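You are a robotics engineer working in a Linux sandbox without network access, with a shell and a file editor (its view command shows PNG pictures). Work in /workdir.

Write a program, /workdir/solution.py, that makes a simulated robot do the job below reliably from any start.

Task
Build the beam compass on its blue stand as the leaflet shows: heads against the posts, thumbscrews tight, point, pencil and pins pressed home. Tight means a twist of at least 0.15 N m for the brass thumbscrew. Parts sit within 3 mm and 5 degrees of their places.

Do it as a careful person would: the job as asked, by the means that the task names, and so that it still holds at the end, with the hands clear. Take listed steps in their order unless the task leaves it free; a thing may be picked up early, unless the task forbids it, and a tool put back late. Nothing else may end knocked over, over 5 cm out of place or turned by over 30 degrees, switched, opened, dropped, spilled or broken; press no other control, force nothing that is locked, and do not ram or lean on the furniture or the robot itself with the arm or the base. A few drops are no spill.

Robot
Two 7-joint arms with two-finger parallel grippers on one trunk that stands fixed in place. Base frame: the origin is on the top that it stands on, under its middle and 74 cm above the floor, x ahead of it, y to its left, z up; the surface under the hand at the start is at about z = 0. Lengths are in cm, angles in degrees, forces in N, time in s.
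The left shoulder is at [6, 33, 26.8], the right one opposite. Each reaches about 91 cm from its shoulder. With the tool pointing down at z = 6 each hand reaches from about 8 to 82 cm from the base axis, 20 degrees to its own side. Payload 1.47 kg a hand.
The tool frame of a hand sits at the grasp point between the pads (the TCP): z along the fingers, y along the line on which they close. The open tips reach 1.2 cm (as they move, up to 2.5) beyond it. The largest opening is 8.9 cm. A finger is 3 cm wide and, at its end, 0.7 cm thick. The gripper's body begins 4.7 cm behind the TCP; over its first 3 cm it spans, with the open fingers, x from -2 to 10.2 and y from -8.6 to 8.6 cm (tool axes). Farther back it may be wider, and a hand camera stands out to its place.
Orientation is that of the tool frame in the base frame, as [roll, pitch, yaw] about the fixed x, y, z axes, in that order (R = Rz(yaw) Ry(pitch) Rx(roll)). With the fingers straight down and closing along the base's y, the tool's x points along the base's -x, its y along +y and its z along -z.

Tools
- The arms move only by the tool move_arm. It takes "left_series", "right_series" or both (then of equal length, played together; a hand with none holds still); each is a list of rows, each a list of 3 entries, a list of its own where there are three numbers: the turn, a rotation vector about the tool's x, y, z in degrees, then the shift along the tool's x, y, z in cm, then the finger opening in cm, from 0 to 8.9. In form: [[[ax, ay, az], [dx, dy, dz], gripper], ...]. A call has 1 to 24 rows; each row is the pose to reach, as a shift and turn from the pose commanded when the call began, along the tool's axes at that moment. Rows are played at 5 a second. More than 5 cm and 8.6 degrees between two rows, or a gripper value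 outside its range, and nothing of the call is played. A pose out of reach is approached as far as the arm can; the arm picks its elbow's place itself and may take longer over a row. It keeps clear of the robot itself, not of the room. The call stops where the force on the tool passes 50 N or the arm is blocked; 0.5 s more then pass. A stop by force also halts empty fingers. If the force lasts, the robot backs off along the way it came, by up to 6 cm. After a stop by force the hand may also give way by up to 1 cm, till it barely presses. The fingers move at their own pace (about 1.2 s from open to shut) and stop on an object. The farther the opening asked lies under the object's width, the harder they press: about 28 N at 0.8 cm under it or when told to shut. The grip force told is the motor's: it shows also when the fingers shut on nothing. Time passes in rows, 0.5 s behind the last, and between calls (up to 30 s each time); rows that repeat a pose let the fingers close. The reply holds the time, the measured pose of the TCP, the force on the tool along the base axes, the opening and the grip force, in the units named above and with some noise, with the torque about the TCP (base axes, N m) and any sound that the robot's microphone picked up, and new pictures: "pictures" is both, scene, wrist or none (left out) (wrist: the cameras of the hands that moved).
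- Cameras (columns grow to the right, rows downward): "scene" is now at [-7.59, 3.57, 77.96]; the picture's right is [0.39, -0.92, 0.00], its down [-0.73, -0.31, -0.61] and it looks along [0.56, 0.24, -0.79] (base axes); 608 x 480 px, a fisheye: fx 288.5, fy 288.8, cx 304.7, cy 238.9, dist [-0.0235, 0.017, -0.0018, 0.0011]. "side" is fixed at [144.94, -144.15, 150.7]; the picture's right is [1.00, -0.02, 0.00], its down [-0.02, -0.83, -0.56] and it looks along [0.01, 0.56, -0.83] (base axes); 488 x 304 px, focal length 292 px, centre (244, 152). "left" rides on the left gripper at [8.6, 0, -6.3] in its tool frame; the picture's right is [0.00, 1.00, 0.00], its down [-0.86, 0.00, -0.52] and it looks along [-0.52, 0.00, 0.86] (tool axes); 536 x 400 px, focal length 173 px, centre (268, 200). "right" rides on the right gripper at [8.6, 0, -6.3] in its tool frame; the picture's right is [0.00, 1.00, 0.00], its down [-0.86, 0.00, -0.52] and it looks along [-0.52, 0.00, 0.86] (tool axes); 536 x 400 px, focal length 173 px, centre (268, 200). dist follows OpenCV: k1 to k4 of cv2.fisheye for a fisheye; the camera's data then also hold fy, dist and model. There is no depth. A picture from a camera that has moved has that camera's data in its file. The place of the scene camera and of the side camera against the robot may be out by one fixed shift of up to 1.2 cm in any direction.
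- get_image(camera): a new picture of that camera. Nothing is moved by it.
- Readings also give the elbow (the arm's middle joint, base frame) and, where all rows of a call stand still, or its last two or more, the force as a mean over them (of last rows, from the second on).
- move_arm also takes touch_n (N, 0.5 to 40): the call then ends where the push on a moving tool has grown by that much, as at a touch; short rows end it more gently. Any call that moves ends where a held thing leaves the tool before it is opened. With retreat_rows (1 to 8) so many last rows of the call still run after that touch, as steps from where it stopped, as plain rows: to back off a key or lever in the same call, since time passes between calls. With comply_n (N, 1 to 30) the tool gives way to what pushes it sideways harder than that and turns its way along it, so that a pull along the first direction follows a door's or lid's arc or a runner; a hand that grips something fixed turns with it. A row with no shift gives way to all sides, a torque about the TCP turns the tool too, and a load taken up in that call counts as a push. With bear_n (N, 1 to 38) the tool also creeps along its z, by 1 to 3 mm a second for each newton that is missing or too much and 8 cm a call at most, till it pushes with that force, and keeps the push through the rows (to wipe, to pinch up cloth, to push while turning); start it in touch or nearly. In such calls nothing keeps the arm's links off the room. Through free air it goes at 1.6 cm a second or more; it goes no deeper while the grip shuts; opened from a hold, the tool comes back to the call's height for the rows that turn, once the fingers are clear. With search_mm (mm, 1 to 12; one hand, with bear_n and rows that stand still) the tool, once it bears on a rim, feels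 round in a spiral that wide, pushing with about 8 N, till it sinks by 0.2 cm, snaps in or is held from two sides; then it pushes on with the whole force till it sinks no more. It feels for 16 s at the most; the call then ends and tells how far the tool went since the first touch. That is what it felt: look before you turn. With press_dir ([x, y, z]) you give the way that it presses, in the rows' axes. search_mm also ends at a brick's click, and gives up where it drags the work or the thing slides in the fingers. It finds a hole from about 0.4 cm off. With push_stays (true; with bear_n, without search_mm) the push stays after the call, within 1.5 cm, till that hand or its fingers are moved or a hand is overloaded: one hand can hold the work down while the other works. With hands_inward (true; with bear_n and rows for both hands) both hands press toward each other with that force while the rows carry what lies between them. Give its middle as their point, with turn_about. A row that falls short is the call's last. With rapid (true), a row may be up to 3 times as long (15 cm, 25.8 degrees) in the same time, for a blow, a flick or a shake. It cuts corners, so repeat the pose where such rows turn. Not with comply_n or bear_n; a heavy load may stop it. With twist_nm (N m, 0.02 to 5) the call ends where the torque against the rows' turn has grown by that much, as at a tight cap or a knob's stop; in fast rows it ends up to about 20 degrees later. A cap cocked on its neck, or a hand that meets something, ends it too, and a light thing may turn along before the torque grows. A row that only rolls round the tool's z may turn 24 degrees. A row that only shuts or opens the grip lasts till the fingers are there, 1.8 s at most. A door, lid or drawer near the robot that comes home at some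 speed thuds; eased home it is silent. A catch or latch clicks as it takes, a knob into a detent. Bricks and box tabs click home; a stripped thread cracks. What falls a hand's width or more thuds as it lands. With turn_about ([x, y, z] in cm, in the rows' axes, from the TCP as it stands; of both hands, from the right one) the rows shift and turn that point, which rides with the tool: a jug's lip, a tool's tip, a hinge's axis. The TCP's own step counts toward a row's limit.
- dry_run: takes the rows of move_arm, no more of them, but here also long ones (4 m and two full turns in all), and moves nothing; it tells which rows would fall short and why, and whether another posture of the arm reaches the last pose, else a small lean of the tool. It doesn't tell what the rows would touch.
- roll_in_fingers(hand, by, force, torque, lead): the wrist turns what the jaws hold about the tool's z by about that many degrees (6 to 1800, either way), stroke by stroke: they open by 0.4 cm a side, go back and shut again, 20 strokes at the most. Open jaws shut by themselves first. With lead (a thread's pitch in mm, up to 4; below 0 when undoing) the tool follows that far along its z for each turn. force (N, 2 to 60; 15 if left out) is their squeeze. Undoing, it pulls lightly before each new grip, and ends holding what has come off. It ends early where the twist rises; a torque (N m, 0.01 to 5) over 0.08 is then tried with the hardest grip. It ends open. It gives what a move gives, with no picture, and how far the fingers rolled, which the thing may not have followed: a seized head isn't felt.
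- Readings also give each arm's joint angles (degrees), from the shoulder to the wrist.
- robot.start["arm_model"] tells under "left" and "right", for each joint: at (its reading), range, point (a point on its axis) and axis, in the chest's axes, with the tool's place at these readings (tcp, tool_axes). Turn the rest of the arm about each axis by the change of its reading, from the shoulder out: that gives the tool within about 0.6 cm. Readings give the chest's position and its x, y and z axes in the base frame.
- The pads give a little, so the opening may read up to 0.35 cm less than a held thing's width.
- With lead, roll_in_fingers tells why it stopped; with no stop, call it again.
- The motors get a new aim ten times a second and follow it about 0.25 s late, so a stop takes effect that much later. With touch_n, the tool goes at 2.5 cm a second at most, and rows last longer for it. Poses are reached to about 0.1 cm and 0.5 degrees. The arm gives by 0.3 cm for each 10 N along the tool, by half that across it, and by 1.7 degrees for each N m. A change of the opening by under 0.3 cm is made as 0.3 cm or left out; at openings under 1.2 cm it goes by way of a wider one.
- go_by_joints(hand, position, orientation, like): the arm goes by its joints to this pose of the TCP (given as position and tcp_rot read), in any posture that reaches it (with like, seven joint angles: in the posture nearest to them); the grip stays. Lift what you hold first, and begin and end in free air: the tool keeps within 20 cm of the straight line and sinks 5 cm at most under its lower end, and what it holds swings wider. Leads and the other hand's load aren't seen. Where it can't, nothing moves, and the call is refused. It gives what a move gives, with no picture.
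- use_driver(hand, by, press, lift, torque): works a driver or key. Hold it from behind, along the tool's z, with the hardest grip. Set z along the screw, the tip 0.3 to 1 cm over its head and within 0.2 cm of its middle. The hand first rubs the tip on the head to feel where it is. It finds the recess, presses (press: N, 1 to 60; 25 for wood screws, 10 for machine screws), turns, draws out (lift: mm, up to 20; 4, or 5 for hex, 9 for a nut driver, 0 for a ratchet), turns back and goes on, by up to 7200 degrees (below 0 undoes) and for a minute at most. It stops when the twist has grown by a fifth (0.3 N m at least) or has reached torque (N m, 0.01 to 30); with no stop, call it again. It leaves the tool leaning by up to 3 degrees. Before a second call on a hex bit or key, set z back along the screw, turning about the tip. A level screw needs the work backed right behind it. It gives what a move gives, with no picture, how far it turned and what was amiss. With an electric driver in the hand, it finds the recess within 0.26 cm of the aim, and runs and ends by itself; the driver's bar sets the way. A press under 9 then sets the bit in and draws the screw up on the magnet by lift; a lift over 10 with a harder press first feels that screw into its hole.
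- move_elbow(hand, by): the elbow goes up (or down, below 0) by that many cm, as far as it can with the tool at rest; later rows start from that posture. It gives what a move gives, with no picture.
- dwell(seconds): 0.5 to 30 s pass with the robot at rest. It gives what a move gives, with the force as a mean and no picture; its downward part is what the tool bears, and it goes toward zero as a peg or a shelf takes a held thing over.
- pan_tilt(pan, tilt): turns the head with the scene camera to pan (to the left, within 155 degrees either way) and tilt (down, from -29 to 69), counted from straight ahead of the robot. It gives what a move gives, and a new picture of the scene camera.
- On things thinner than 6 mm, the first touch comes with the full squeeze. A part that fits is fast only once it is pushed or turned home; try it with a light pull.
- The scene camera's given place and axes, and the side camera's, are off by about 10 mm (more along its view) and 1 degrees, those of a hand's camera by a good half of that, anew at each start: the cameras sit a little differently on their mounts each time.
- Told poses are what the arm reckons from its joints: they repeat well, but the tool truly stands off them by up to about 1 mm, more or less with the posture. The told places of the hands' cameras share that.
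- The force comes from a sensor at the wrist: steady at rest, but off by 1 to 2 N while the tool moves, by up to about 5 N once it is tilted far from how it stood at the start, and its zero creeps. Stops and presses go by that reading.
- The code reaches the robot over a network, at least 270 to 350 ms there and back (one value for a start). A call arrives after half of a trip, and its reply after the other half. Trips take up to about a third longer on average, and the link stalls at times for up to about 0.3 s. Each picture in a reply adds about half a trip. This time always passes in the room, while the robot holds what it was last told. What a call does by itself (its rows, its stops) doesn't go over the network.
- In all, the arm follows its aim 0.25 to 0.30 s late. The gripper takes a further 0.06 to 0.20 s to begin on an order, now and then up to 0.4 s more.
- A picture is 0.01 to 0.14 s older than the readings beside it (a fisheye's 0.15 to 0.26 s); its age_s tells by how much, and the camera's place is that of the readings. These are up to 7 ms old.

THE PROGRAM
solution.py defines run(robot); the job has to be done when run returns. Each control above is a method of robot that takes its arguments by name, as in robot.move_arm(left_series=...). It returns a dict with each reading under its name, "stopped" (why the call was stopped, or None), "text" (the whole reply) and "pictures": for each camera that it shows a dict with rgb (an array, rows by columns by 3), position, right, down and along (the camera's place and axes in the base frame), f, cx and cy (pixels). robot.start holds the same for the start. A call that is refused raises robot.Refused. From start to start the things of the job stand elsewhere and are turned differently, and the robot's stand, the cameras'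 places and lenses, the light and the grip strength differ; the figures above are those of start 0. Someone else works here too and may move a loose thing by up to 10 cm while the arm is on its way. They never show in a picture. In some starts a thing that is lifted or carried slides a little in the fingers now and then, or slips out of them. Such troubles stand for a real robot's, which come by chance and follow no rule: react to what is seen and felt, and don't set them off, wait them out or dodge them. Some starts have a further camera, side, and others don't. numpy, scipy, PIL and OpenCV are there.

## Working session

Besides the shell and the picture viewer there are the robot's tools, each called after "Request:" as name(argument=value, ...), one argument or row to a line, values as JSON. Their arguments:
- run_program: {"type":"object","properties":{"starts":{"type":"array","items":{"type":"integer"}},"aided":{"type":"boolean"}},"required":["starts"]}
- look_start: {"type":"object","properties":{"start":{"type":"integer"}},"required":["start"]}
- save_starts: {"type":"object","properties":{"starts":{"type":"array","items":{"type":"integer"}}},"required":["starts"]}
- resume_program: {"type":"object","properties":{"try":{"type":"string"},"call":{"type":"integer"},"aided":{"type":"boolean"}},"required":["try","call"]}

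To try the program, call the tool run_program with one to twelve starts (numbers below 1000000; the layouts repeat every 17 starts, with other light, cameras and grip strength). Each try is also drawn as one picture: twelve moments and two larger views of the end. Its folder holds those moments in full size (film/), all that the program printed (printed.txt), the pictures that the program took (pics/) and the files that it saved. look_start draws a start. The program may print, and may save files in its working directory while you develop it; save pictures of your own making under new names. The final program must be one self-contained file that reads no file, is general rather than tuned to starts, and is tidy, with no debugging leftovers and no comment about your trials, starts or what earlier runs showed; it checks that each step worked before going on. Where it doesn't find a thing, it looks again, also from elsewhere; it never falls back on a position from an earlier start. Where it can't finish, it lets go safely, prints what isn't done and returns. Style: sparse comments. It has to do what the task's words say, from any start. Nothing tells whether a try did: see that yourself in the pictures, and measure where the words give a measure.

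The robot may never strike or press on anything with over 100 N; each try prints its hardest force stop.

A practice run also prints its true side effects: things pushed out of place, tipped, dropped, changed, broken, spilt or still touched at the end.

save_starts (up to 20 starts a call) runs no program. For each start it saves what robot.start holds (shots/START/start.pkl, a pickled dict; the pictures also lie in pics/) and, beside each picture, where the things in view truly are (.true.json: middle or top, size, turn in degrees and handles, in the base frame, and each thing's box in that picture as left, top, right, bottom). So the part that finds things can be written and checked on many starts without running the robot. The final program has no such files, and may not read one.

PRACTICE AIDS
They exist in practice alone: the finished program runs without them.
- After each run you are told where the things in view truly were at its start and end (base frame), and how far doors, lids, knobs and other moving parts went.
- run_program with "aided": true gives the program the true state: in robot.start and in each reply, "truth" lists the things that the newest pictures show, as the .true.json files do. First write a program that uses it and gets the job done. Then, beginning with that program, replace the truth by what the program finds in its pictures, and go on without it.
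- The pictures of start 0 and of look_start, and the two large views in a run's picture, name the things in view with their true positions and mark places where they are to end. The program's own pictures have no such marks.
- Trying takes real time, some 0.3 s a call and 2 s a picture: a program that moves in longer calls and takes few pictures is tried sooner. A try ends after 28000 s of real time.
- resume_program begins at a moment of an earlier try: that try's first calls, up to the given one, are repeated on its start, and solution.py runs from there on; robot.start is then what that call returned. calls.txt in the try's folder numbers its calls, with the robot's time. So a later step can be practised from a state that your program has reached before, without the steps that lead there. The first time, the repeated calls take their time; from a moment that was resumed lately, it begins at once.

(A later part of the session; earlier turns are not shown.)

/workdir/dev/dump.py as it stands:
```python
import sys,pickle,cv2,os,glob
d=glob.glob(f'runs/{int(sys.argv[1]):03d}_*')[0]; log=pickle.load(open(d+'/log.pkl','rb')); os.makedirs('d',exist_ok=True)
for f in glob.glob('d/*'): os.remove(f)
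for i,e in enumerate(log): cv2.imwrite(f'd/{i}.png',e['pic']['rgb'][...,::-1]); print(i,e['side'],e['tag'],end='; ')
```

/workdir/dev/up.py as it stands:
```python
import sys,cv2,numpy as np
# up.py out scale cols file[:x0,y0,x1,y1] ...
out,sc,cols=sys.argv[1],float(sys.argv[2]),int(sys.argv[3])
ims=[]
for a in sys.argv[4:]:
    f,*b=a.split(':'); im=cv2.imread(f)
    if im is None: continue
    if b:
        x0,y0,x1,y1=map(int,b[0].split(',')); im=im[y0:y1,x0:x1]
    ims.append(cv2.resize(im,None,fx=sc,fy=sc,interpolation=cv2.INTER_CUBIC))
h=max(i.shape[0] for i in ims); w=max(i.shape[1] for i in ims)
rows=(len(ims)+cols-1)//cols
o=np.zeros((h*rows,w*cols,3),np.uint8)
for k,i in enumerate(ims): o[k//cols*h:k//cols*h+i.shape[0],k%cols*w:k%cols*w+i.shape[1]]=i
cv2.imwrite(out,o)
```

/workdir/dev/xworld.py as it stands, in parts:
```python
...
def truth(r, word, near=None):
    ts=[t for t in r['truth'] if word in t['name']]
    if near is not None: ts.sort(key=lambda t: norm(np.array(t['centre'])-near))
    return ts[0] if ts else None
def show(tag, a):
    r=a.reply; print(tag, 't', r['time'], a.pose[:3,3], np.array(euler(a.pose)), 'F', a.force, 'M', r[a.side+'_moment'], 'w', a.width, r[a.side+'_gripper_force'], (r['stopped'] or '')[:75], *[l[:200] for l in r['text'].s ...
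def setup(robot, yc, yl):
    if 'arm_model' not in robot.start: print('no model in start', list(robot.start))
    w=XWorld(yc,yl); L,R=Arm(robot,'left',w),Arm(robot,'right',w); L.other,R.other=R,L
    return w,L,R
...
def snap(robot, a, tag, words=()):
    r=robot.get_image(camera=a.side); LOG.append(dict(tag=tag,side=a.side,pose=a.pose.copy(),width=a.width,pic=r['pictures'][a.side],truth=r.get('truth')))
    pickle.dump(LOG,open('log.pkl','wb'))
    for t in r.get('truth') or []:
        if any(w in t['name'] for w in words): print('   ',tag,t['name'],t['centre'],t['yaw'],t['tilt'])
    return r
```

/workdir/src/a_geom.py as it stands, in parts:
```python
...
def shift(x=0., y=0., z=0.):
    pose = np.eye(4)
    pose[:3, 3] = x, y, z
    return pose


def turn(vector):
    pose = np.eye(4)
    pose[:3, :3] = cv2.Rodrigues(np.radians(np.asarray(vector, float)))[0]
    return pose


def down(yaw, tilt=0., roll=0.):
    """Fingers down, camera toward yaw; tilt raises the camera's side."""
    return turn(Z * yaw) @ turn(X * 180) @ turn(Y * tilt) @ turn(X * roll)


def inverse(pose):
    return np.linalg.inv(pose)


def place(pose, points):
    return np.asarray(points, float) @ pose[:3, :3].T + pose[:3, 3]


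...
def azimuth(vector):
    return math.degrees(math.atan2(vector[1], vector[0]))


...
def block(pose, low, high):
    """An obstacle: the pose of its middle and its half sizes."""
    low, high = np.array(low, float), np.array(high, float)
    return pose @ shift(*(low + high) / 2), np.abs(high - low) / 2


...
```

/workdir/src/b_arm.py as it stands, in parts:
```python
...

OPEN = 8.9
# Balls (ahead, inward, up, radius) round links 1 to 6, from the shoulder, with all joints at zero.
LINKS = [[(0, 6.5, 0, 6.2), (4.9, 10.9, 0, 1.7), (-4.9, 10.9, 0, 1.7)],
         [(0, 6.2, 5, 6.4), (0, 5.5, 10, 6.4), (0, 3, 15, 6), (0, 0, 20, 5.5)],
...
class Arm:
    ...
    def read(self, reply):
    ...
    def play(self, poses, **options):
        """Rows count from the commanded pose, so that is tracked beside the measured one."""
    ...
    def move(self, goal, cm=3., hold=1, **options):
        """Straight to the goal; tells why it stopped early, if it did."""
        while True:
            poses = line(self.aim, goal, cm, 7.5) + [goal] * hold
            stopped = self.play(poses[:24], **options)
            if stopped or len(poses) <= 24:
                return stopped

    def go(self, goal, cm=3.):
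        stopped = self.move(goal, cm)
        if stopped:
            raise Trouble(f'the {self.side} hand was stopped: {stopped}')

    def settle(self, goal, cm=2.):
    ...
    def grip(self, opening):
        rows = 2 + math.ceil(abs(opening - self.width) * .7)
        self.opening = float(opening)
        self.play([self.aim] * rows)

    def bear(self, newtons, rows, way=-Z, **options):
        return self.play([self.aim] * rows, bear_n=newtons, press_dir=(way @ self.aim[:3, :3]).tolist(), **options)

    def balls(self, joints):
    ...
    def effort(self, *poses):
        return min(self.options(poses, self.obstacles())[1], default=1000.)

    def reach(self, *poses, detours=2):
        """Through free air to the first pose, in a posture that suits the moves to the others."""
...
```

```bash
cd /workdir; cat > dev/x9.py <<'EOF'
def run(robot):
    w,L,R=setup(robot,5,-1.1); S=w.S
    w.b=w.b[:7]+[block(S,(-.6,-16.2,6.7),(.6,16.2,8.5)),block(S,(-1.4,9,5.9),(3.9,12,9.5)),block(S,(-1.4,-12,5.9),(3.9,-9,9.5))]
    w.b+=[block(S@shift(0,-10.5),(-1.2,-1.2,9),(1.2,1.2,13.1))]
    R.opening=3.5; L.opening=7.5
    a=R; s=-1
    a.go(shift(z=8)@a.aim)
    G=shift(.4,0,8-1.5+2.54)@down(0)
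    P=shift(48.55,-17.95,.9); g=P@G
    put=S@shift(2.8,10.55*s,9.5)@G
    a.reach(shift(z=5)@g,g,shift(z=10)@g,shift(z=1)@put,shift(z=-6)@put); snap(robot,a,'near',['point']); a.settle(g); snap(robot,a,'around'); a.grip(0); show('grip',a); snap(robot,a,'held',['point'])
    a.go(shift(z=9.6)@g); snap(robot,a,'lifted',['point'])
    a.settle(shift(z=.5)@put); snap(robot,a,'above',['point','dark'])
    for k in range(1,22):
        st=a.move(shift(z=.5-.33*k)@put,cm=.17,hold=2,touch_n=10); show('in',a)
        if st: break
    snap(robot,a,'in',['point','dark'])
    for f in (5,10,15,20,25,30,35):
        a.bear(f,6); show('bear %d'%f,a); snap(robot,a,'b',['point'])
    a.grip(3.5); a.go(shift(z=5)@a.aim); snap(robot,a,'up',['point','dark','stand'])
EOF
cat src/a_geom.py src/b_arm.py dev/xworld.py dev/x9.py > solution.py
```

```text
(no output)
```

Request:
resume_program(
  try="runs/020_start19",
  call=141,
  aided=true,
)

```text
start 19: the program ran to its end; ended at 454 s after 50 calls; force stops 0; side effects: none; picture: runs/022_start19/film.png
truly, at the start (base frame, cm): compass beam middle [54.0, 5.0, 2.7], turned 90.0 degrees; dark sliding head middle [31.6, -18.9, 2.7], turned 110.0 degrees; red sliding head middle [31.0, 30.6, 2.7], turned 92.0 degrees; brass thumbscrew middle [33.7, -33.5, 1.7], turned 166.0 degrees; steel centre point middle [48.5, -18.0, 4.9], turned 90.0 degrees; black stop pin middle [41.4, -32.3, 1.5], turned -144.0 degrees; brass thumbscrew middle [37.3, 41.5, 1.7], turned 75.0 degrees; blue pencil stub middle [48.6, 28.0, 4.9], turned 90.0 degrees; black stop pin middle [47.6, 42.3, 1.5], turned -176.0 degrees; compass stand middle [39.5, 5.0, 4.6], turned 90.0 degrees; compass board middle [44.5, 5.0, 2.2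], turned 90.0 degrees; compass leaflet middle [17.0, -1.1, 13.3], turned 91.0 degrees
truly, at the end (base frame, cm): compass beam middle [39.1, 5.2, 7.6], turned 90.0 degrees; dark sliding head middle [40.4, -5.4, 7.7], turned 89.0 degrees; red sliding head middle [40.3, 15.7, 7.7], turned 90.0 degrees; brass thumbscrew middle [39.2, -5.4, 10.6], turned 175.0 degrees; steel centre point middle [41.9, -5.4, 7.4], turned 91.0 degrees; black stop pin middle [41.4, -32.3, 1.5], turned -144.0 degrees; brass thumbscrew middle [37.3, 41.5, 1.7], turned 74.0 degrees; blue pencil stub middle [48.6, 28.0, 4.9], turned 90.0 degrees; black stop pin middle [47.6, 42.3, 1.5], turned -175.0 degrees; compass stand middle [39.6, 5.1, 4.6], turned 90.0 degrees; compass board middle [44.5, 5.0, 2.2], turned 90.0 degrees; compass leaflet middle [17.0, -1.1, 13.3], turned 91.0 degrees
-0.5 -0.1  0. ] M [0.03, -0.02, -0.02] w 1.21 28.0 
in t 416.5 [42.18 -5.56 15.11] [179.8  -0.   -0.1] F [ 0.3 -0.2  0.1] M [0.01, -0.01, 0.0] w 1.21 28.1 
in t 418.1 [42.17 -5.54 14.73] [179.8  -0.   -0.1] F [ 0.  -0.1  0.2] M [0.01, -0.01, -0.01] w 1.21 27.8 
in t 419.8 [42.2  -5.53 14.45] [179.8  -0.   -0.1] F [-0.2  0.1  0.3] M [-0.01, -0.03, -0.01] w 1.21 27.7 
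in t 421.4 [42.21 -5.56 14.06] [-179.8    0.1   -0.1] F [ 0.2 -0.7  0.1] M [-0.05, 0.0, -0.01] w 1.21 28.7 
in t 423.1 [42.2  -5.55 13.73] [-179.7    0.1   -0.1] F [-0.3 -0.2  0.1] M [0.0, -0.03, -0.01] w 1.21 27.8 
in t 424.7 [42.22 -5.58 13.45] [-179.8   -0.1    0.1] F [-0.1  0.1  0.1] M [-0.01, -0.02, -0.01] w 1.21 28.2 
in t 426.3 [42.21 -5.57 13.1 ] [-179.8   -0.1    0.1] F [-0.2 -0.1  0.1] M [0.02, -0.03, 0.0] w 1.21 28.4 
in t 428.0 [42.23 -5.55 12.78] [-179.8   -0.1    0.1] F [-0.5 -0.1  0.1] M [0.01, -0.04, -0.01] w 1.21 27.6 
in t 429.6 [42.25 -5.56 12.45] [-179.8   -0.1    0.1] F [-0.2 -0.2  0.4] M [0.02, -0.02, -0.01] w 1.21 28.2 
in t 431.2 [42.26 -5.54 12.4 ] [179.9  -0.2   0. ] F [-0.4 -0.9  5.4] M [-0.02, 0.05, 0.0] w 1.21 27.9 
    in dark sliding head [40.2, -5.5, 7.7] 89.0 2
    in steel centre point [41.8, -5.5, 7.4] 90.0 1
bear 5 t 433.7 [42.26 -5.53 12.4 ] [179.8  -0.2  -0. ] F [-0.6 -1.4  6.1] M [-0.02, 0.06, -0.01] w 1.21 27.8 
    b steel centre point [41.8, -5.5, 7.4] 90.0 1
bear 10 t 436.2 [42.27 -5.52 12.4 ] [179.9  -0.    0.1] F [-2.5 -2.8 10.6] M [-0.05, 0.13, 0.0] w 1.21 27.6 
    b steel centre point [41.8, -5.5, 7.4] 90.0 2
bear 15 t 438.7 [42.31 -5.5  12.39] [179.9  -0.    0. ] F [-4.4 -4.2 15.1] M [-0.1, 0.17, 0.01] w 1.21 28.1 
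    b steel centre point [41.8, -5.5, 7.4] 90.0 2
bear 20 t 441.2 [42.4  -5.49 12.28] [-180.    -0.2    0. ] F [-4.6 -5.  19. ] M [-0.11, 0.13, 0.02] w 1.21 28.1 
    b steel centre point [41.8, -5.5, 7.4] 90.0 3
bear 25 t 443.7 [42.46 -5.49 11.99] [-179.9   -0.2   -0.1] F [-5.4 -6.3 25.1] M [-0.15, 0.2, 0.04] w 1.21 27.9 
    b steel centre point [41.9, -5.5, 7.3] 91.0 3
bear 30 t 446.2 [42.49 -5.46 11.98] [-179.9   -0.     0. ] F [-7.2 -7.6 29.7] M [-0.18, 0.29, 0.08] w 1.21 27.9 
    b steel centre point [41.9, -5.4, 7.3] 91.0 3
bear 35 t 448.7 [42.52 -5.42 11.94] [-179.9   -0.     0. ] F [-6.8 -7.9 33.2] M [-0.24, 0.38, 0.09] w 1.21 28.2 
    b steel centre point [41.9, -5.4, 7.3] 91.0 3
    up dark sliding head [40.4, -5.4, 7.7] 89.0 2
    up steel centre point [41.9, -5.4, 7.4] 91.0 2
    up compass stand [39.6, 5.1, 4.6] 90.0 0
```

```bash
cd /workdir; cut -c1-200 runs/022_start19/printed.txt | head -30
```

```text
    near steel centre point [48.6, -17.9, 4.9] 90.0 1
grip t 390.6 [ 48.96 -17.95   9.92] [-179.9   -0.1    0. ] F [-0.1 -0.2  0.7] M [0.02, -0.02, 0.0] w 1.21 27.9 
    held steel centre point [48.6, -18.0, 4.9] 90.0 1
    lifted steel centre point [48.6, -18.0, 14.5] 90.0 1
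    above dark sliding head [40.2, -5.6, 7.7] 89.0 0
    above steel centre point [41.8, -5.5, 14.0] 90.0 1
in t 398.1 [42.21 -5.52 18.68] [-179.9   -0.1    0. ] F [-0.1 -0.1  0.3] M [0.02, -0.02, -0.01] w 1.21 27.9 
in t 399.7 [42.19 -5.58 18.39] [179.9   0.1   0. ] F [-0.3 -0.1  0.2] M [0.02, -0.04, 0.0] w 1.21 27.4 
in t 401.4 [42.2  -5.56 18.04] [179.8   0.1   0. ] F [-0.4  0.2  0.2] M [-0.03, -0.06, 0.0] w 1.21 28.2 
in t 403.0 [42.19 -5.56 17.7 ] [179.8   0.1   0. ] F [-0.1  0.3  0.3] M [-0.04, -0.02, 0.0] w 1.21 28.2 
in t 404.6 [42.2  -5.54 17.34] [179.8   0.1   0. ] F [-0.1  0.   0.2] M [0.0, -0.01, 0.0] w 1.21 27.8 
in t 406.3 [42.19 -5.53 17.04] [179.8   0.1   0. ] F [-0.1 -0.1  0.3] M [0.01, -0.01, -0.01] w 1.21 28.0 
in t 407.9 [42.22 -5.53 16.78] [179.8   0.1   0. ] F [-0.1  0.   0.2] M [0.01, -0.02, -0.01] w 1.21 28.2 
in t 409.8 [42.21 -5.54 16.45] [179.8   0.1   0. ] F [-0.1  0.   0.4] M [0.01, -0.02, -0.01] w 1.21 27.9 
in t 411.6 [42.17 -5.58 16.04] [-179.7    0.1   -0.1] F [0.4 0.2 0.2] M [0.0, -0.04, -0.01] w 1.21 27.9 
in t 413.2 [42.15 -5.58 15.71] [-179.7    0.1   -0.1] F [ 0.  -0.1  0.3] M [0.02, -0.02, -0.01] w 1.21 27.7 
in t 414.8 [42.26 -5.54 15.42] [179.8  -0.   -0.1] F [-0.5 -0.1  0. ] M [0.03, -0.02, -0.02] w 1.21 28.0 
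in t 416.5 [42.18 -5.56 15.11] [179.8  -0.   -0.1] F [ 0.3 -0.2  0.1] M [0.01, -0.01, 0.0] w 1.21 28.1 
in t 418.1 [42.17 -5.54 14.73] [179.8  -0.   -0.1] F [ 0.  -0.1  0.2] M [0.01, -0.01, -0.01] w 1.21 27.8 
in t 419.8 [42.2  -5.53 14.45] [179.8  -0.   -0.1] F [-0.2  0.1  0.3] M [-0.01, -0.03, -0.01] w 1.21 27.7 
in t 421.4 [42.21 -5.56 14.06] [-179.8    0.1   -0.1] F [ 0.2 -0.7  0.1] M [-0.05, 0.0, -0.01] w 1.21 28.7 
in t 423.1 [42.2  -5.55 13.73] [-179.7    0.1   -0.1] F [-0.3 -0.2  0.1] M [0.0, -0.03, -0.01] w 1.21 27.8 
in t 424.7 [42.22 -5.58 13.45] [-179.8   -0.1    0.1] F [-0.1  0.1  0.1] M [-0.01, -0.02, -0.01] w 1.21 28.2 
in t 426.3 [42.21 -5.57 13.1 ] [-179.8   -0.1    0.1] F [-0.2 -0.1  0.1] M [0.02, -0.03, 0.0] w 1.21 28.4 
in t 428.0 [42.23 -5.55 12.78] [-179.8   -0.1    0.1] F [-0.5 -0.1  0.1] M [0.01, -0.04, -0.01] w 1.21 27.6 
in t 429.6 [42.25 -5.56 12.45] [-179.8   -0.1    0.1] F [-0.2 -0.2  0.4] M [0.02, -0.02, -0.01] w 1.21 28.2 
in t 431.2 [42.26 -5.54 12.4 ] [179.9  -0.2   0. ] F [-0.4 -0.9  5.4] M [-0.02, 0.05, 0.0] w 1.21 27.9 
    in dark sliding head [40.2, -5.5, 7.7] 89.0 2
    in steel centre point [41.8, -5.5, 7.4] 90.0 1
bear 5 t 433.7 [42.26 -5.53 12.4 ] [179.8  -0.2  -0. ] F [-0.6 -1.4  6.1] M [-0.02, 0.06, -0.01] w 1.21 27.8 
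```

```bash
cd /workdir; tail -22 runs/022_start19/calls.txt | head -8; python3 dev/dump.py 22; python3 dev/up.py d/a.png 2 2 d/1.png d/4.png d/5.png d/13.png
```

```text
170 426.3 s move_arm
171 428.0 s move_arm
172 429.6 s move_arm
173 431.2 s move_arm
174 431.5 s get_image
175 433.7 s move_arm
176 434.0 s get_image
177 436.2 s move_arm
0 right near; 1 right around; 2 right held; 3 right lifted; 4 right above; 5 right in; 6 right b; 7 right b; 8 right b; 9 right b; 10 right b; 11 right b; 12 right b; 13 right up; 
```

View /workdir/d/a.png

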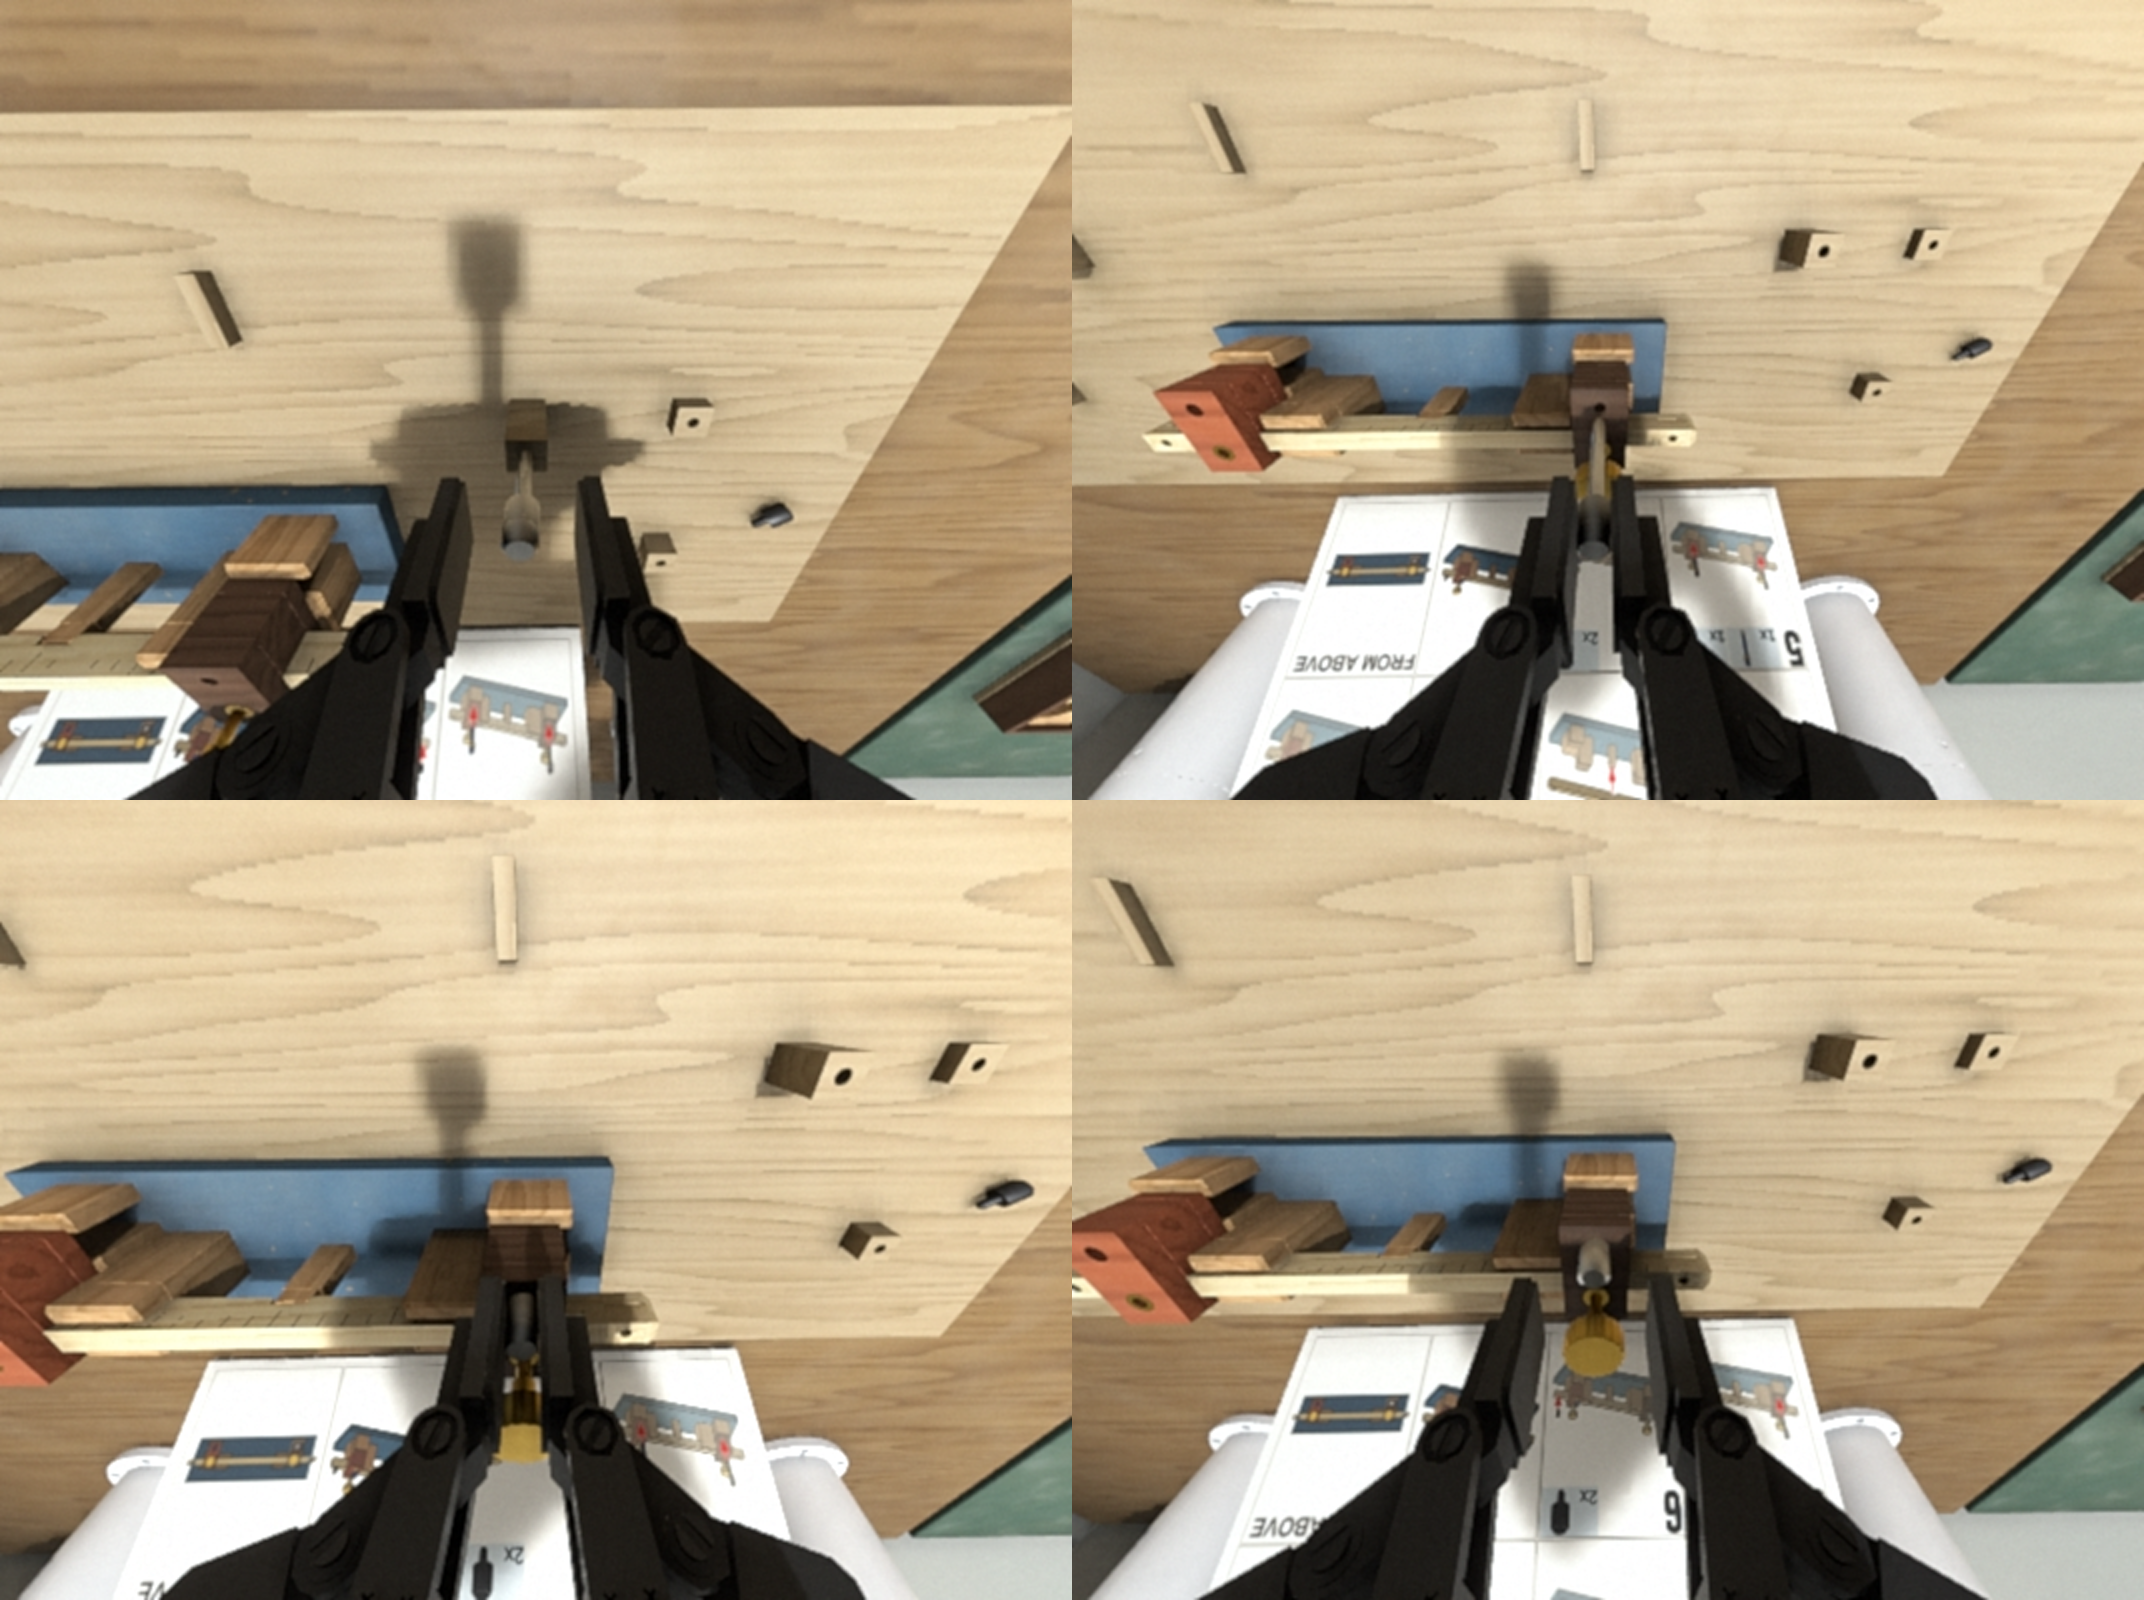

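```bash
cd /workdir; cat > dev/x10.py <<'EOF'
def run(robot):
    w,L,R=setup(robot,5,-1.1); S=w.S
    a=R; a.opening=0.; p=a.aim
    for f in (0,2,4,7,10,14,19):
        if f: a.bear(f,10,comply_n=1); show('bear %d'%f,a)
        a.move(shift(z=.45)@p,cm=.1,hold=3); show(' pull',a); snap(robot,a,'b',['point','dark'])
        a.go(shift(z=.05)@p)
EOF
cat src/a_geom.py src/b_arm.py dev/xworld.py dev/x10.py > solution.py
```

```text
(no output)
```

Request:
resume_program(
  try="runs/022_start19",
  call=171,
  aided=true,
)

```text
start 19: the program ran to its end; ended at 515 s after 33 calls; force stops 0; side effects: none; picture: runs/023_start19/film.png
truly, at the start (base frame, cm): compass beam middle [54.0, 5.0, 2.7], turned 90.0 degrees; dark sliding head middle [31.6, -18.9, 2.7], turned 110.0 degrees; red sliding head middle [31.0, 30.6, 2.7], turned 92.0 degrees; brass thumbscrew middle [33.7, -33.5, 1.7], turned 166.0 degrees; steel centre point middle [48.5, -18.0, 4.9], turned 90.0 degrees; black stop pin middle [41.4, -32.3, 1.5], turned -144.0 degrees; brass thumbscrew middle [37.3, 41.5, 1.7], turned 75.0 degrees; blue pencil stub middle [48.6, 28.0, 4.9], turned 90.0 degrees; black stop pin middle [47.6, 42.3, 1.5], turned -176.0 degrees; compass stand middle [39.5, 5.0, 4.6], turned 90.0 degrees; compass board middle [44.5, 5.0, 2.2], turned 90.0 degrees; compass leaflet middle [17.0, -1.1, 13.3], turned 91.0 degrees
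truly, at the end (base frame, cm): compass beam middle [39.0, 5.1, 7.6], turned 90.0 degrees; dark sliding head middle [40.2, -5.5, 7.7], turned 89.0 degrees; red sliding head middle [40.2, 15.6, 7.7], turned 90.0 degrees; brass thumbscrew middle [38.9, -5.5, 10.6], turned 174.0 degrees; steel centre point middle [45.6, -19.7, 1.4], turned -46.0 degrees; black stop pin middle [41.3, -32.3, 1.5], turned -144.0 degrees; brass thumbscrew middle [37.3, 41.5, 1.7], turned 74.0 degrees; blue pencil stub middle [48.6, 28.0, 4.9], turned 90.0 degrees; black stop pin middle [47.6, 42.3, 1.5], turned -176.0 degrees; compass stand middle [39.5, 5.0, 4.6], turned 90.0 degrees; compass board middle [44.5, 5.0, 2.2], turned 90.0 degrees; compass leaflet middle [17.0, -1.1, 13.3], turned 91.0 degrees
 pull t 429.7 [43.71 -8.21 13.34] [-179.7   -0.6   -0. ] F [0.  0.  0.3] M [-0.01, 0.0, -0.02] w 0.0 22.8 
    b dark sliding head [40.2, -5.5, 7.7] 89.0 0
    b steel centre point [45.6, -19.7, 1.4] -46.0 86
bear 2 t 434.3 [43.75 -8.18 12.25] [-179.7   -0.6   -0. ] F [-0.1  0.   0.5] M [0.0, -0.01, 0.0] w 0.0 22.6 
 pull t 437.9 [43.74 -8.22 13.3 ] [-179.7   -0.6   -0. ] F [-0.1  0.1  0.2] M [-0.01, -0.01, -0.01] w 0.0 22.3 
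    b dark sliding head [40.2, -5.5, 7.7] 89.0 0
    b steel centre point [45.6, -19.7, 1.4] -46.0 86
bear 4 t 442.4 [43.71 -8.19 11.39] [-179.7   -0.6   -0. ] F [-0.1 -0.1  0.5] M [0.02, -0.01, -0.01] w 0.0 22.7 
 pull t 447.9 [43.78 -8.21 13.35] [-179.7   -0.6   -0. ] F [-0.1 -0.1  0.2] M [0.02, -0.01, -0.02] w 0.0 22.4 
    b dark sliding head [40.2, -5.5, 7.7] 89.0 0
    b steel centre point [45.6, -19.7, 1.4] -46.0 86
bear 7 t 452.4 [43.77 -8.25 10.1 ] [-179.9   -0.1    0. ] F [-0.1 -0.1  0.8] M [0.0, -0.04, -0.01] w 0.0 22.9 
 pull t 461.3 [43.75 -8.15 13.32] [-179.8   -0.6   -0. ] F [-0.4 -0.1  0.4] M [0.01, -0.06, -0.01] w 0.0 22.8 
    b dark sliding head [40.2, -5.5, 7.7] 89.0 0
    b steel centre point [45.6, -19.7, 1.4] -46.0 86
bear 10 t 465.8 [43.79 -8.22  9.24] [-179.8   -0.5    0. ] F [ 0.1 -0.6  0.8] M [0.02, -0.03, 0.0] w 0.0 22.6 
 pull t 476.4 [43.7  -8.14 13.32] [-179.8   -0.6   -0. ] F [0.1 0.  0.4] M [0.0, 0.01, 0.0] w 0.0 22.6 
    b dark sliding head [40.2, -5.5, 7.7] 89.0 0
    b steel centre point [45.6, -19.7, 1.4] -46.0 86
bear 14 t 481.0 [43.79 -8.2   8.16] [-179.8   -0.5    0. ] F [ 0.1 -0.6  0.7] M [0.01, -0.01, 0.0] w 0.0 22.4 
 pull t 494.5 [43.75 -8.23 13.35] [-179.8   -0.6   -0. ] F [-0.2  0.   0.4] M [0.0, -0.03, -0.01] w 0.0 23.1 
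    b dark sliding head [40.2, -5.5, 7.7] 89.0 0
    b steel centre point [45.6, -19.7, 1.4] -46.0 86
bear 19 t 499.0 [43.8  -8.25  7.89] [-179.7   -0.9    0. ] F [ 0.2 -1.6  2.7] M [0.02, 0.04, 0.0] w 0.0 22.8 
 pull t 513.3 [43.77 -8.17 13.28] [-179.8   -0.5    0. ] F [-0.3 -0.1  0.2] M [0.02, -0.06, -0.01] w 0.0 22.6 
    b dark sliding head [40.2, -5.5, 7.7] 89.0 0
    b steel centre point [45.6, -19.7, 1.4] -46.0 86
```

```bash
cd /workdir; cat > dev/x11.py <<'EOF'
def lying(c, az, tilt, half):
    return shift(*c)@turn(Z*az)@turn(Y*-tilt)@shift(z=-half)
def run(robot):
    w,L,R=setup(robot,5,-1.1); S=w.S
    w.b=w.b[:7]+[block(S,(-.6,-16.2,6.7),(.6,16.2,8.5)),block(S,(-1.4,9,5.9),(3.9,12,9.5)),block(S,(-1.4,-12,5.9),(3.9,-9,9.5))]
    w.b+=[block(S@shift(0,-10.5),(-1.2,-1.2,9),(1.2,1.2,13.1)), block(S@shift(9.5,-23),(-.9,-.9,0),(.9,.9,4.3)), block(S@shift(9.5,23),(-.9,-.9,0),(.9,.9,8.9)), block(S@shift(-.5,-31),(-.9,-.9,0),(.9,.9,2.7))]
    R.opening=3.5; L.opening=7.5
    a=R; s=-1
    a.go(shift(z=8)@a.aim)
    G=shift(.4,0,8-1.5+2.54)@down(0)
    P=shift(48.55,-17.95,.9); g=P@G
    put=S@shift(2.8,10.55*s,9.5)@G
    a.reach(shift(z=5)@g,g,shift(z=10)@g,shift(z=1)@put,shift(z=-6)@put); a.settle(g); a.grip(0)
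    a.go(shift(z=9.6)@g)
    a.settle(shift(z=.5)@put); snap(robot,a,'above',['point','dark'])
    p=shift(z=-5.8)@put; a.move(p,cm=.5,touch_n=6); show('in',a)
    for f in (0,2,4,7,10,14,19):
        if f: a.move(shift(z=-.6)@p,cm=.1,hold=0,touch_n=1); a.bear(f,8,comply_n=1); show('bear %d'%f,a)
        a.move(shift(z=.25)@p,cm=.1,hold=3); show(' pull',a); snap(robot,a,'b',['point','dark'])
        a.go(p)
    a.move(shift(z=-.6)@p,cm=.1,hold=0,touch_n=2)
    a.grip(2.4); a.go(shift(z=8)@a.aim); snap(robot,a,'up',['point','dark','stand'])
EOF
cat src/a_geom.py src/b_arm.py dev/xworld.py dev/x11.py > solution.py
```

```text
(no output)
```

Request:
resume_program(
  try="runs/020_start19",
  call=141,
  aided=true,
)

```text
start 19: the program ran to its end; ended at 461 s after 47 calls; force stops 0; side effects: none; picture: runs/024_start19/film.png
truly, at the start (base frame, cm): compass beam middle [54.0, 5.0, 2.7], turned 90.0 degrees; dark sliding head middle [31.6, -18.9, 2.7], turned 110.0 degrees; red sliding head middle [31.0, 30.6, 2.7], turned 92.0 degrees; brass thumbscrew middle [33.7, -33.5, 1.7], turned 166.0 degrees; steel centre point middle [48.5, -18.0, 4.9], turned 90.0 degrees; black stop pin middle [41.4, -32.3, 1.5], turned -144.0 degrees; brass thumbscrew middle [37.3, 41.5, 1.7], turned 75.0 degrees; blue pencil stub middle [48.6, 28.0, 4.9], turned 90.0 degrees; black stop pin middle [47.6, 42.3, 1.5], turned -176.0 degrees; compass stand middle [39.5, 5.0, 4.6], turned 90.0 degrees; compass board middle [44.5, 5.0, 2.2], turned 90.0 degrees; compass leaflet middle [17.0, -1.1, 13.3], turned 91.0 degrees
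truly, at the end (base frame, cm): compass beam middle [38.9, 5.0, 7.6], turned 90.0 degrees; dark sliding head middle [40.1, -5.6, 7.7], turned 88.0 degrees; red sliding head middle [40.2, 15.5, 7.7], turned 90.0 degrees; brass thumbscrew middle [38.9, -5.6, 10.6], turned 174.0 degrees; steel centre point middle [41.6, -5.7, 7.4], turned 92.0 degrees; black stop pin middle [41.3, -32.3, 1.5], turned -144.0 degrees; brass thumbscrew middle [37.3, 41.5, 1.7], turned 74.0 degrees; blue pencil stub middle [48.6, 28.0, 4.9], turned 90.0 degrees; black stop pin middle [47.6, 42.3, 1.5], turned -176.0 degrees; compass stand middle [39.4, 5.0, 4.6], turned 90.0 degrees; compass board middle [44.5, 5.0, 2.2], turned 90.0 degrees; compass leaflet middle [17.0, -1.1, 13.3], turned 91.0 degrees
    above dark sliding head [40.2, -5.6, 7.7] 89.0 0
    above steel centre point [41.8, -5.6, 14.0] 90.0 1
in t 400.8 [42.2  -5.56 12.71] [-179.9    0.1   -0.4] F [-0.1  0.   0.2] M [0.0, 0.0, 0.0] w 1.21 27.8 
 pull t 402.8 [42.17 -5.56 13.02] [-179.9    0.1   -0.4] F [-0.1  0.2 -0.1] M [-0.03, 0.0, 0.0] w 1.21 28.0 
    b dark sliding head [40.2, -5.5, 7.7] 89.0 0
    b steel centre point [41.8, -5.5, 8.0] 90.0 1
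bear 2 t 409.0 [42.2  -5.55 12.41] [-179.9    0.1    0.1] F [-0.2  0.   1. ] M [0.0, -0.03, -0.01] w 1.21 27.7 
 pull t 411.6 [42.2  -5.55 12.9 ] [179.7  -0.1   0.1] F [-0.4  0.2  0.2] M [0.04, -0.03, -0.02] w 1.21 27.5 
    b dark sliding head [40.2, -5.5, 7.7] 89.0 0
    b steel centre point [41.8, -5.6, 7.9] 90.0 1
bear 4 t 417.6 [42.16 -5.52 12.4 ] [179.8  -0.2   0.1] F [ 0.7 -0.2  4.5] M [-0.01, 0.0, 0.0] w 1.21 27.7 
 pull t 420.2 [42.15 -5.65 12.83] [-179.9    0.4   -0.4] F [-0.1  0.   0. ] M [0.0, -0.01, -0.01] w 1.21 28.0 
    b dark sliding head [40.2, -5.6, 7.7] 89.0 0
    b steel centre point [41.7, -5.6, 7.8] 90.0 1
bear 7 t 426.0 [42.29 -5.59 12.4 ] [179.9   0.7   0.1] F [-0.6  0.3  5.6] M [0.02, 0.01, -0.01] w 1.21 28.0 
 pull t 428.6 [42.07 -5.67 12.63] [-180.     0.2    0.1] F [0.3 0.  0.1] M [0.01, -0.01, -0.01] w 1.21 28.0 
    b dark sliding head [40.2, -5.6, 7.7] 89.0 0
    b steel centre point [41.7, -5.7, 7.6] 90.0 0
bear 10 t 434.1 [42.24 -5.54 12.4 ] [-180.    -0.1    0. ] F [-1.2 -0.6 11.5] M [-0.01, 0.04, -0.01] w 1.21 27.6 
 pull t 436.8 [42.04 -5.63 12.45] [179.8  -0.2  -0.2] F [2.4 0.5 0.9] M [0.05, -0.14, -0.01] w 1.21 28.3 
    b dark sliding head [40.2, -5.6, 7.7] 89.0 0
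    b steel centre point [41.7, -5.6, 7.4] 90.0 0
bear 14 t 442.7 [42.24 -5.54 12.37] [-179.9    0.6    0.1] F [-1.  -1.9 14.7] M [-0.05, 0.05, 0.0] w 1.21 27.8 
 pull t 445.6 [42.1  -5.65 12.39] [179.9   0.2   0.1] F [1.6 0.8 3.3] M [0.11, -0.05, -0.01] w 1.21 27.8 
    b dark sliding head [40.2, -5.6, 7.7] 89.0 2
    b steel centre point [41.7, -5.7, 7.4] 90.0 1
bear 19 t 451.3 [42.23 -5.62 12.32] [-179.6   -0.1    0.1] F [ 0.6 -0.2 17.5] M [-0.01, 0.02, 0.0] w 1.21 27.9 
 pull t 454.1 [42.12 -5.62 12.35] [179.7   0.1   0.1] F [2.7 0.8 6.1] M [0.06, -0.1, -0.01] w 1.21 27.9 
    b dark sliding head [40.1, -5.6, 7.7] 89.0 2
    b steel centre point [41.7, -5.6, 7.4] 90.0 2
    up dark sliding head [40.1, -5.6, 7.7] 88.0 1
    up steel centre point [41.6, -5.7, 7.4] 92.0 1
    up compass stand [39.4, 5.0, 4.6] 90.0 0
```

```bash
cd /workdir; python3 - <<'EOF'
s=open('src/b_arm.py').read()
s=s.replace("""        return self.play([self.aim] * rows, bear_n=newtons, press_dir=(way @ self.aim[:3, :3]).tolist(), **options)
""","""        stopped = self.play([self.aim] * rows, bear_n=newtons, press_dir=(way @ self.aim[:3, :3]).tolist(), **options)
        if not stopped:
            self.aim = self.aim @ shift(*-(self.force @ self.aim[:3, :3]) * GIVE)
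        return stopped
""").replace("OPEN = 8.9\n","OPEN = 8.9\nGIVE = np.array([.015, .015, .03])\n")
open('src/b_arm.py','w').write(s)
s=open('dev/x11.py').read()
a=s.index("    for f in (0,2")
s=s[:a]+'''    for f in (3,6,10,14,19):
        a.move(shift(z=-.6)@p,cm=.1,hold=0,touch_n=1); a.bear(f,8,comply_n=1); show('bear %d'%f,a)
        a.move(shift(z=.1)@p,cm=.1,hold=3); show(' pull',a); snap(robot,a,'b',['point','dark'])
    a.move(shift(z=-.6)@p,cm=.1,hold=0,touch_n=2)
    a.grip(2.4); a.go(shift(z=8)@a.aim); snap(robot,a,'up',['point','dark','stand'])
    P=lying((41.35,-32.3,1.5),125,90,1.1)
    c=place(P,(0,0,2.35)); g=shift(c[0],c[1],1.02+2.54)@down(125+180); G=inverse(P)@g
    a.reach(shift(z=10)@g,g); a.grip(3); a.go(shift(z=3)@g); snap(robot,a,'near',['pin']); a.settle(g); snap(robot,a,'around'); a.grip(0); show('grip',a); snap(robot,a,'held',['pin'])
    a.go(shift(z=10)@g); snap(robot,a,'lifted',['pin'])
    B=shift(*truth(a.reply,'beam')['centre'][:2] if 0 else (39,5),0)@shift(0,14.85*s,8.5)
    for yaw in range(0,360,15):
        put=B@turn(Z*yaw)@G; print(yaw, round(azimuth(put[:3,2])), round(a.effort(shift(z=6)@put,put,put@shift(z=-5))))
    put=B@turn(Z*(-90*s+180))@G
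    a.reach(shift(z=6)@put,put,put@shift(z=-5)); a.settle(shift(z=1)@put); snap(robot,a,'above',['pin','beam'])
    a.settle(shift(z=.2)@put); show('over',a); snap(robot,a,'over',['pin'])
    for k in range(1,12):
        st=a.move(shift(z=.2-.1*k)@put,cm=.1,hold=2,touch_n=3); show('in',a)
        if st or a.force[2]>3.5: break
    snap(robot,a,'in',['pin','beam'])
    a.grip(3); snap(robot,a,'let',['pin']); a.go(a.aim@shift(z=-4)); snap(robot,a,'back',['pin'])
'''
open('dev/x11.py','w').write(s)
EOF
cat src/a_geom.py src/b_arm.py dev/xworld.py dev/x11.py > solution.py
```

```text
(no output)
```

Request:
resume_program(
  try="runs/020_start19",
  call=141,
  aided=true,
)

```text
start 19: the program ran to its end; ended at 481 s after 60 calls; force stops 0; side effects: none; picture: runs/025_start19/film.png
truly, at the start (base frame, cm): compass beam middle [54.0, 5.0, 2.7], turned 90.0 degrees; dark sliding head middle [31.6, -18.9, 2.7], turned 110.0 degrees; red sliding head middle [31.0, 30.6, 2.7], turned 92.0 degrees; brass thumbscrew middle [33.7, -33.5, 1.7], turned 166.0 degrees; steel centre point middle [48.5, -18.0, 4.9], turned 90.0 degrees; black stop pin middle [41.4, -32.3, 1.5], turned -144.0 degrees; brass thumbscrew middle [37.3, 41.5, 1.7], turned 75.0 degrees; blue pencil stub middle [48.6, 28.0, 4.9], turned 90.0 degrees; black stop pin middle [47.6, 42.3, 1.5], turned -176.0 degrees; compass stand middle [39.5, 5.0, 4.6], turned 90.0 degrees; compass board middle [44.5, 5.0, 2.2], turned 90.0 degrees; compass leaflet middle [17.0, -1.1, 13.3], turned 91.0 degrees
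truly, at the end (base frame, cm): compass beam middle [38.9, 5.0, 7.6], turned 90.0 degrees; dark sliding head middle [40.2, -5.6, 7.7], turned 89.0 degrees; red sliding head middle [40.2, 15.8, 7.7], turned 89.0 degrees; brass thumbscrew middle [39.0, -5.6, 10.6], turned 174.0 degrees; steel centre point middle [41.8, -5.6, 7.4], turned 110.0 degrees; black stop pin middle [39.0, -9.9, 9.5], turned -74.0 degrees; brass thumbscrew middle [37.3, 41.5, 1.7], turned 74.0 degrees; blue pencil stub middle [48.6, 28.0, 4.9], turned 90.0 degrees; black stop pin middle [47.6, 42.3, 1.5], turned -176.0 degrees; compass stand middle [39.4, 5.0, 4.6], turned 90.0 degrees; compass board middle [44.5, 5.0, 2.2], turned 90.0 degrees; compass leaflet middle [17.0, -1.1, 13.3], turned 91.0 degrees; clamping bar middle [14.0, -16.2, -20.6], turned 90.0 degrees; squaring jig middle [17.2, 6.5, -18.5], turned 90.0 degrees
, 7.7] 88.0 1
    up steel centre point [41.6, -5.7, 7.4] 98.0 1
    up compass stand [39.4, 5.0, 4.6] 90.0 0
    near black stop pin [41.3, -32.3, 1.5] -144.0 90
    near black stop pin [47.6, 42.3, 1.5] -176.0 90
    near clamping bar [14.0, -16.2, -20.6] 90.0 0
grip t 455.3 [ 42.1  -33.29   3.6 ] [179.8  -0.1 -54.8] F [-0.2  0.   0.6] M [0.0, -0.03, -0.01] w 1.15 28.3 
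    held black stop pin [41.4, -32.3, 1.5] -145.0 90
    held black stop pin [47.6, 42.3, 1.5] -176.0 90
    held clamping bar [14.0, -16.2, -20.6] 90.0 0
    lifted black stop pin [41.4, -32.3, 11.5] -144.0 90
    lifted black stop pin [47.6, 42.3, 1.5] -176.0 90
0 180 2219
15 -165 1000
30 -150 1000
45 -135 1000
60 -120 2548
75 -105 2437
90 -90 1532
105 -75 125
120 -60 1493
135 -45 1707
150 -30 1585
165 -15 1613
180 0 1582
195 15 1604
210 30 1641
225 45 1247
240 60 63
255 75 23
270 90 7
285 105 4
300 120 5
315 135 6
330 150 7
345 165 36
    above compass beam [38.9, 4.9, 7.6] 90.0 1
    above black stop pin [39.0, -9.8, 10.6] -75.0 0
    above black stop pin [47.6, 42.3, 1.5] -176.0 90
    above clamping bar [14.0, -16.2, -20.6] 90.0 0
over t 467.9 [ 38.97 -11.89  11.07] [  44.8  -90.  -135. ] F [-0.6 -1.1  1.5] M [-0.25, -0.01, -0.13] w 1.15 28.2 
    over black stop pin [39.0, -9.8, 9.9] -75.0 0
    over black stop pin [47.6, 42.3, 1.5] -176.0 90
    over clamping bar [14.0, -16.2, -20.6] 90.0 0
in t 469.9 [ 38.98 -11.9   10.96] [-44.7 -90.  -45. ] F [-0.4 -1.   1.3] M [-0.24, -0.02, -0.08] w 1.15 27.8 
in t 471.6 [ 38.99 -11.91  10.85] [-89.8 -90.    0. ] F [-0.3 -0.9  1.4] M [-0.24, -0.01, -0.07] w 1.15 27.8 
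in t 473.2 [ 38.93 -11.92  10.78] [134.9 -90.  135. ] F [-1.9 -1.2  2.3] M [-0.2, 0.02, -0.05] w 1.15 27.9 
in t 474.9 [ 38.96 -11.93  10.71] [-43.5 -89.9 -46.4] F [-3.  -0.8  2.8] M [-0.2, 0.05, -0.01] w 1.15 27.9 
in t 476.1 [ 38.95 -11.93  10.69] [134.9 -90.  135. ] F [-1.7 -1.1  2.6] M [-0.21, 0.02, -0.07] w 1.15 27.5 stopped in row 2 (right hand): the force on the tool changed by as much as 
    in compass beam [38.9, 5.0, 7.6] 90.0 1
    in black stop pin [39.0, -9.8, 9.5] -75.0 0
    in black stop pin [47.6, 42.3, 1.5] -176.0 90
    in clamping bar [14.0, -16.2, -20.6] 90.0 0
    let black stop pin [39.0, -9.9, 9.5] -74.0 4
    let black stop pin [47.6, 42.3, 1.5] -176.0 90
    let clamping bar [14.0, -16.2, -20.6] 90.0 0
    back black stop pin [39.0, -9.9, 9.5] -74.0 4
    back black stop pin [47.6, 42.3, 1.5] -176.0 90
    back clamping bar [14.0, -16.2, -20.6] 90.0 0
```

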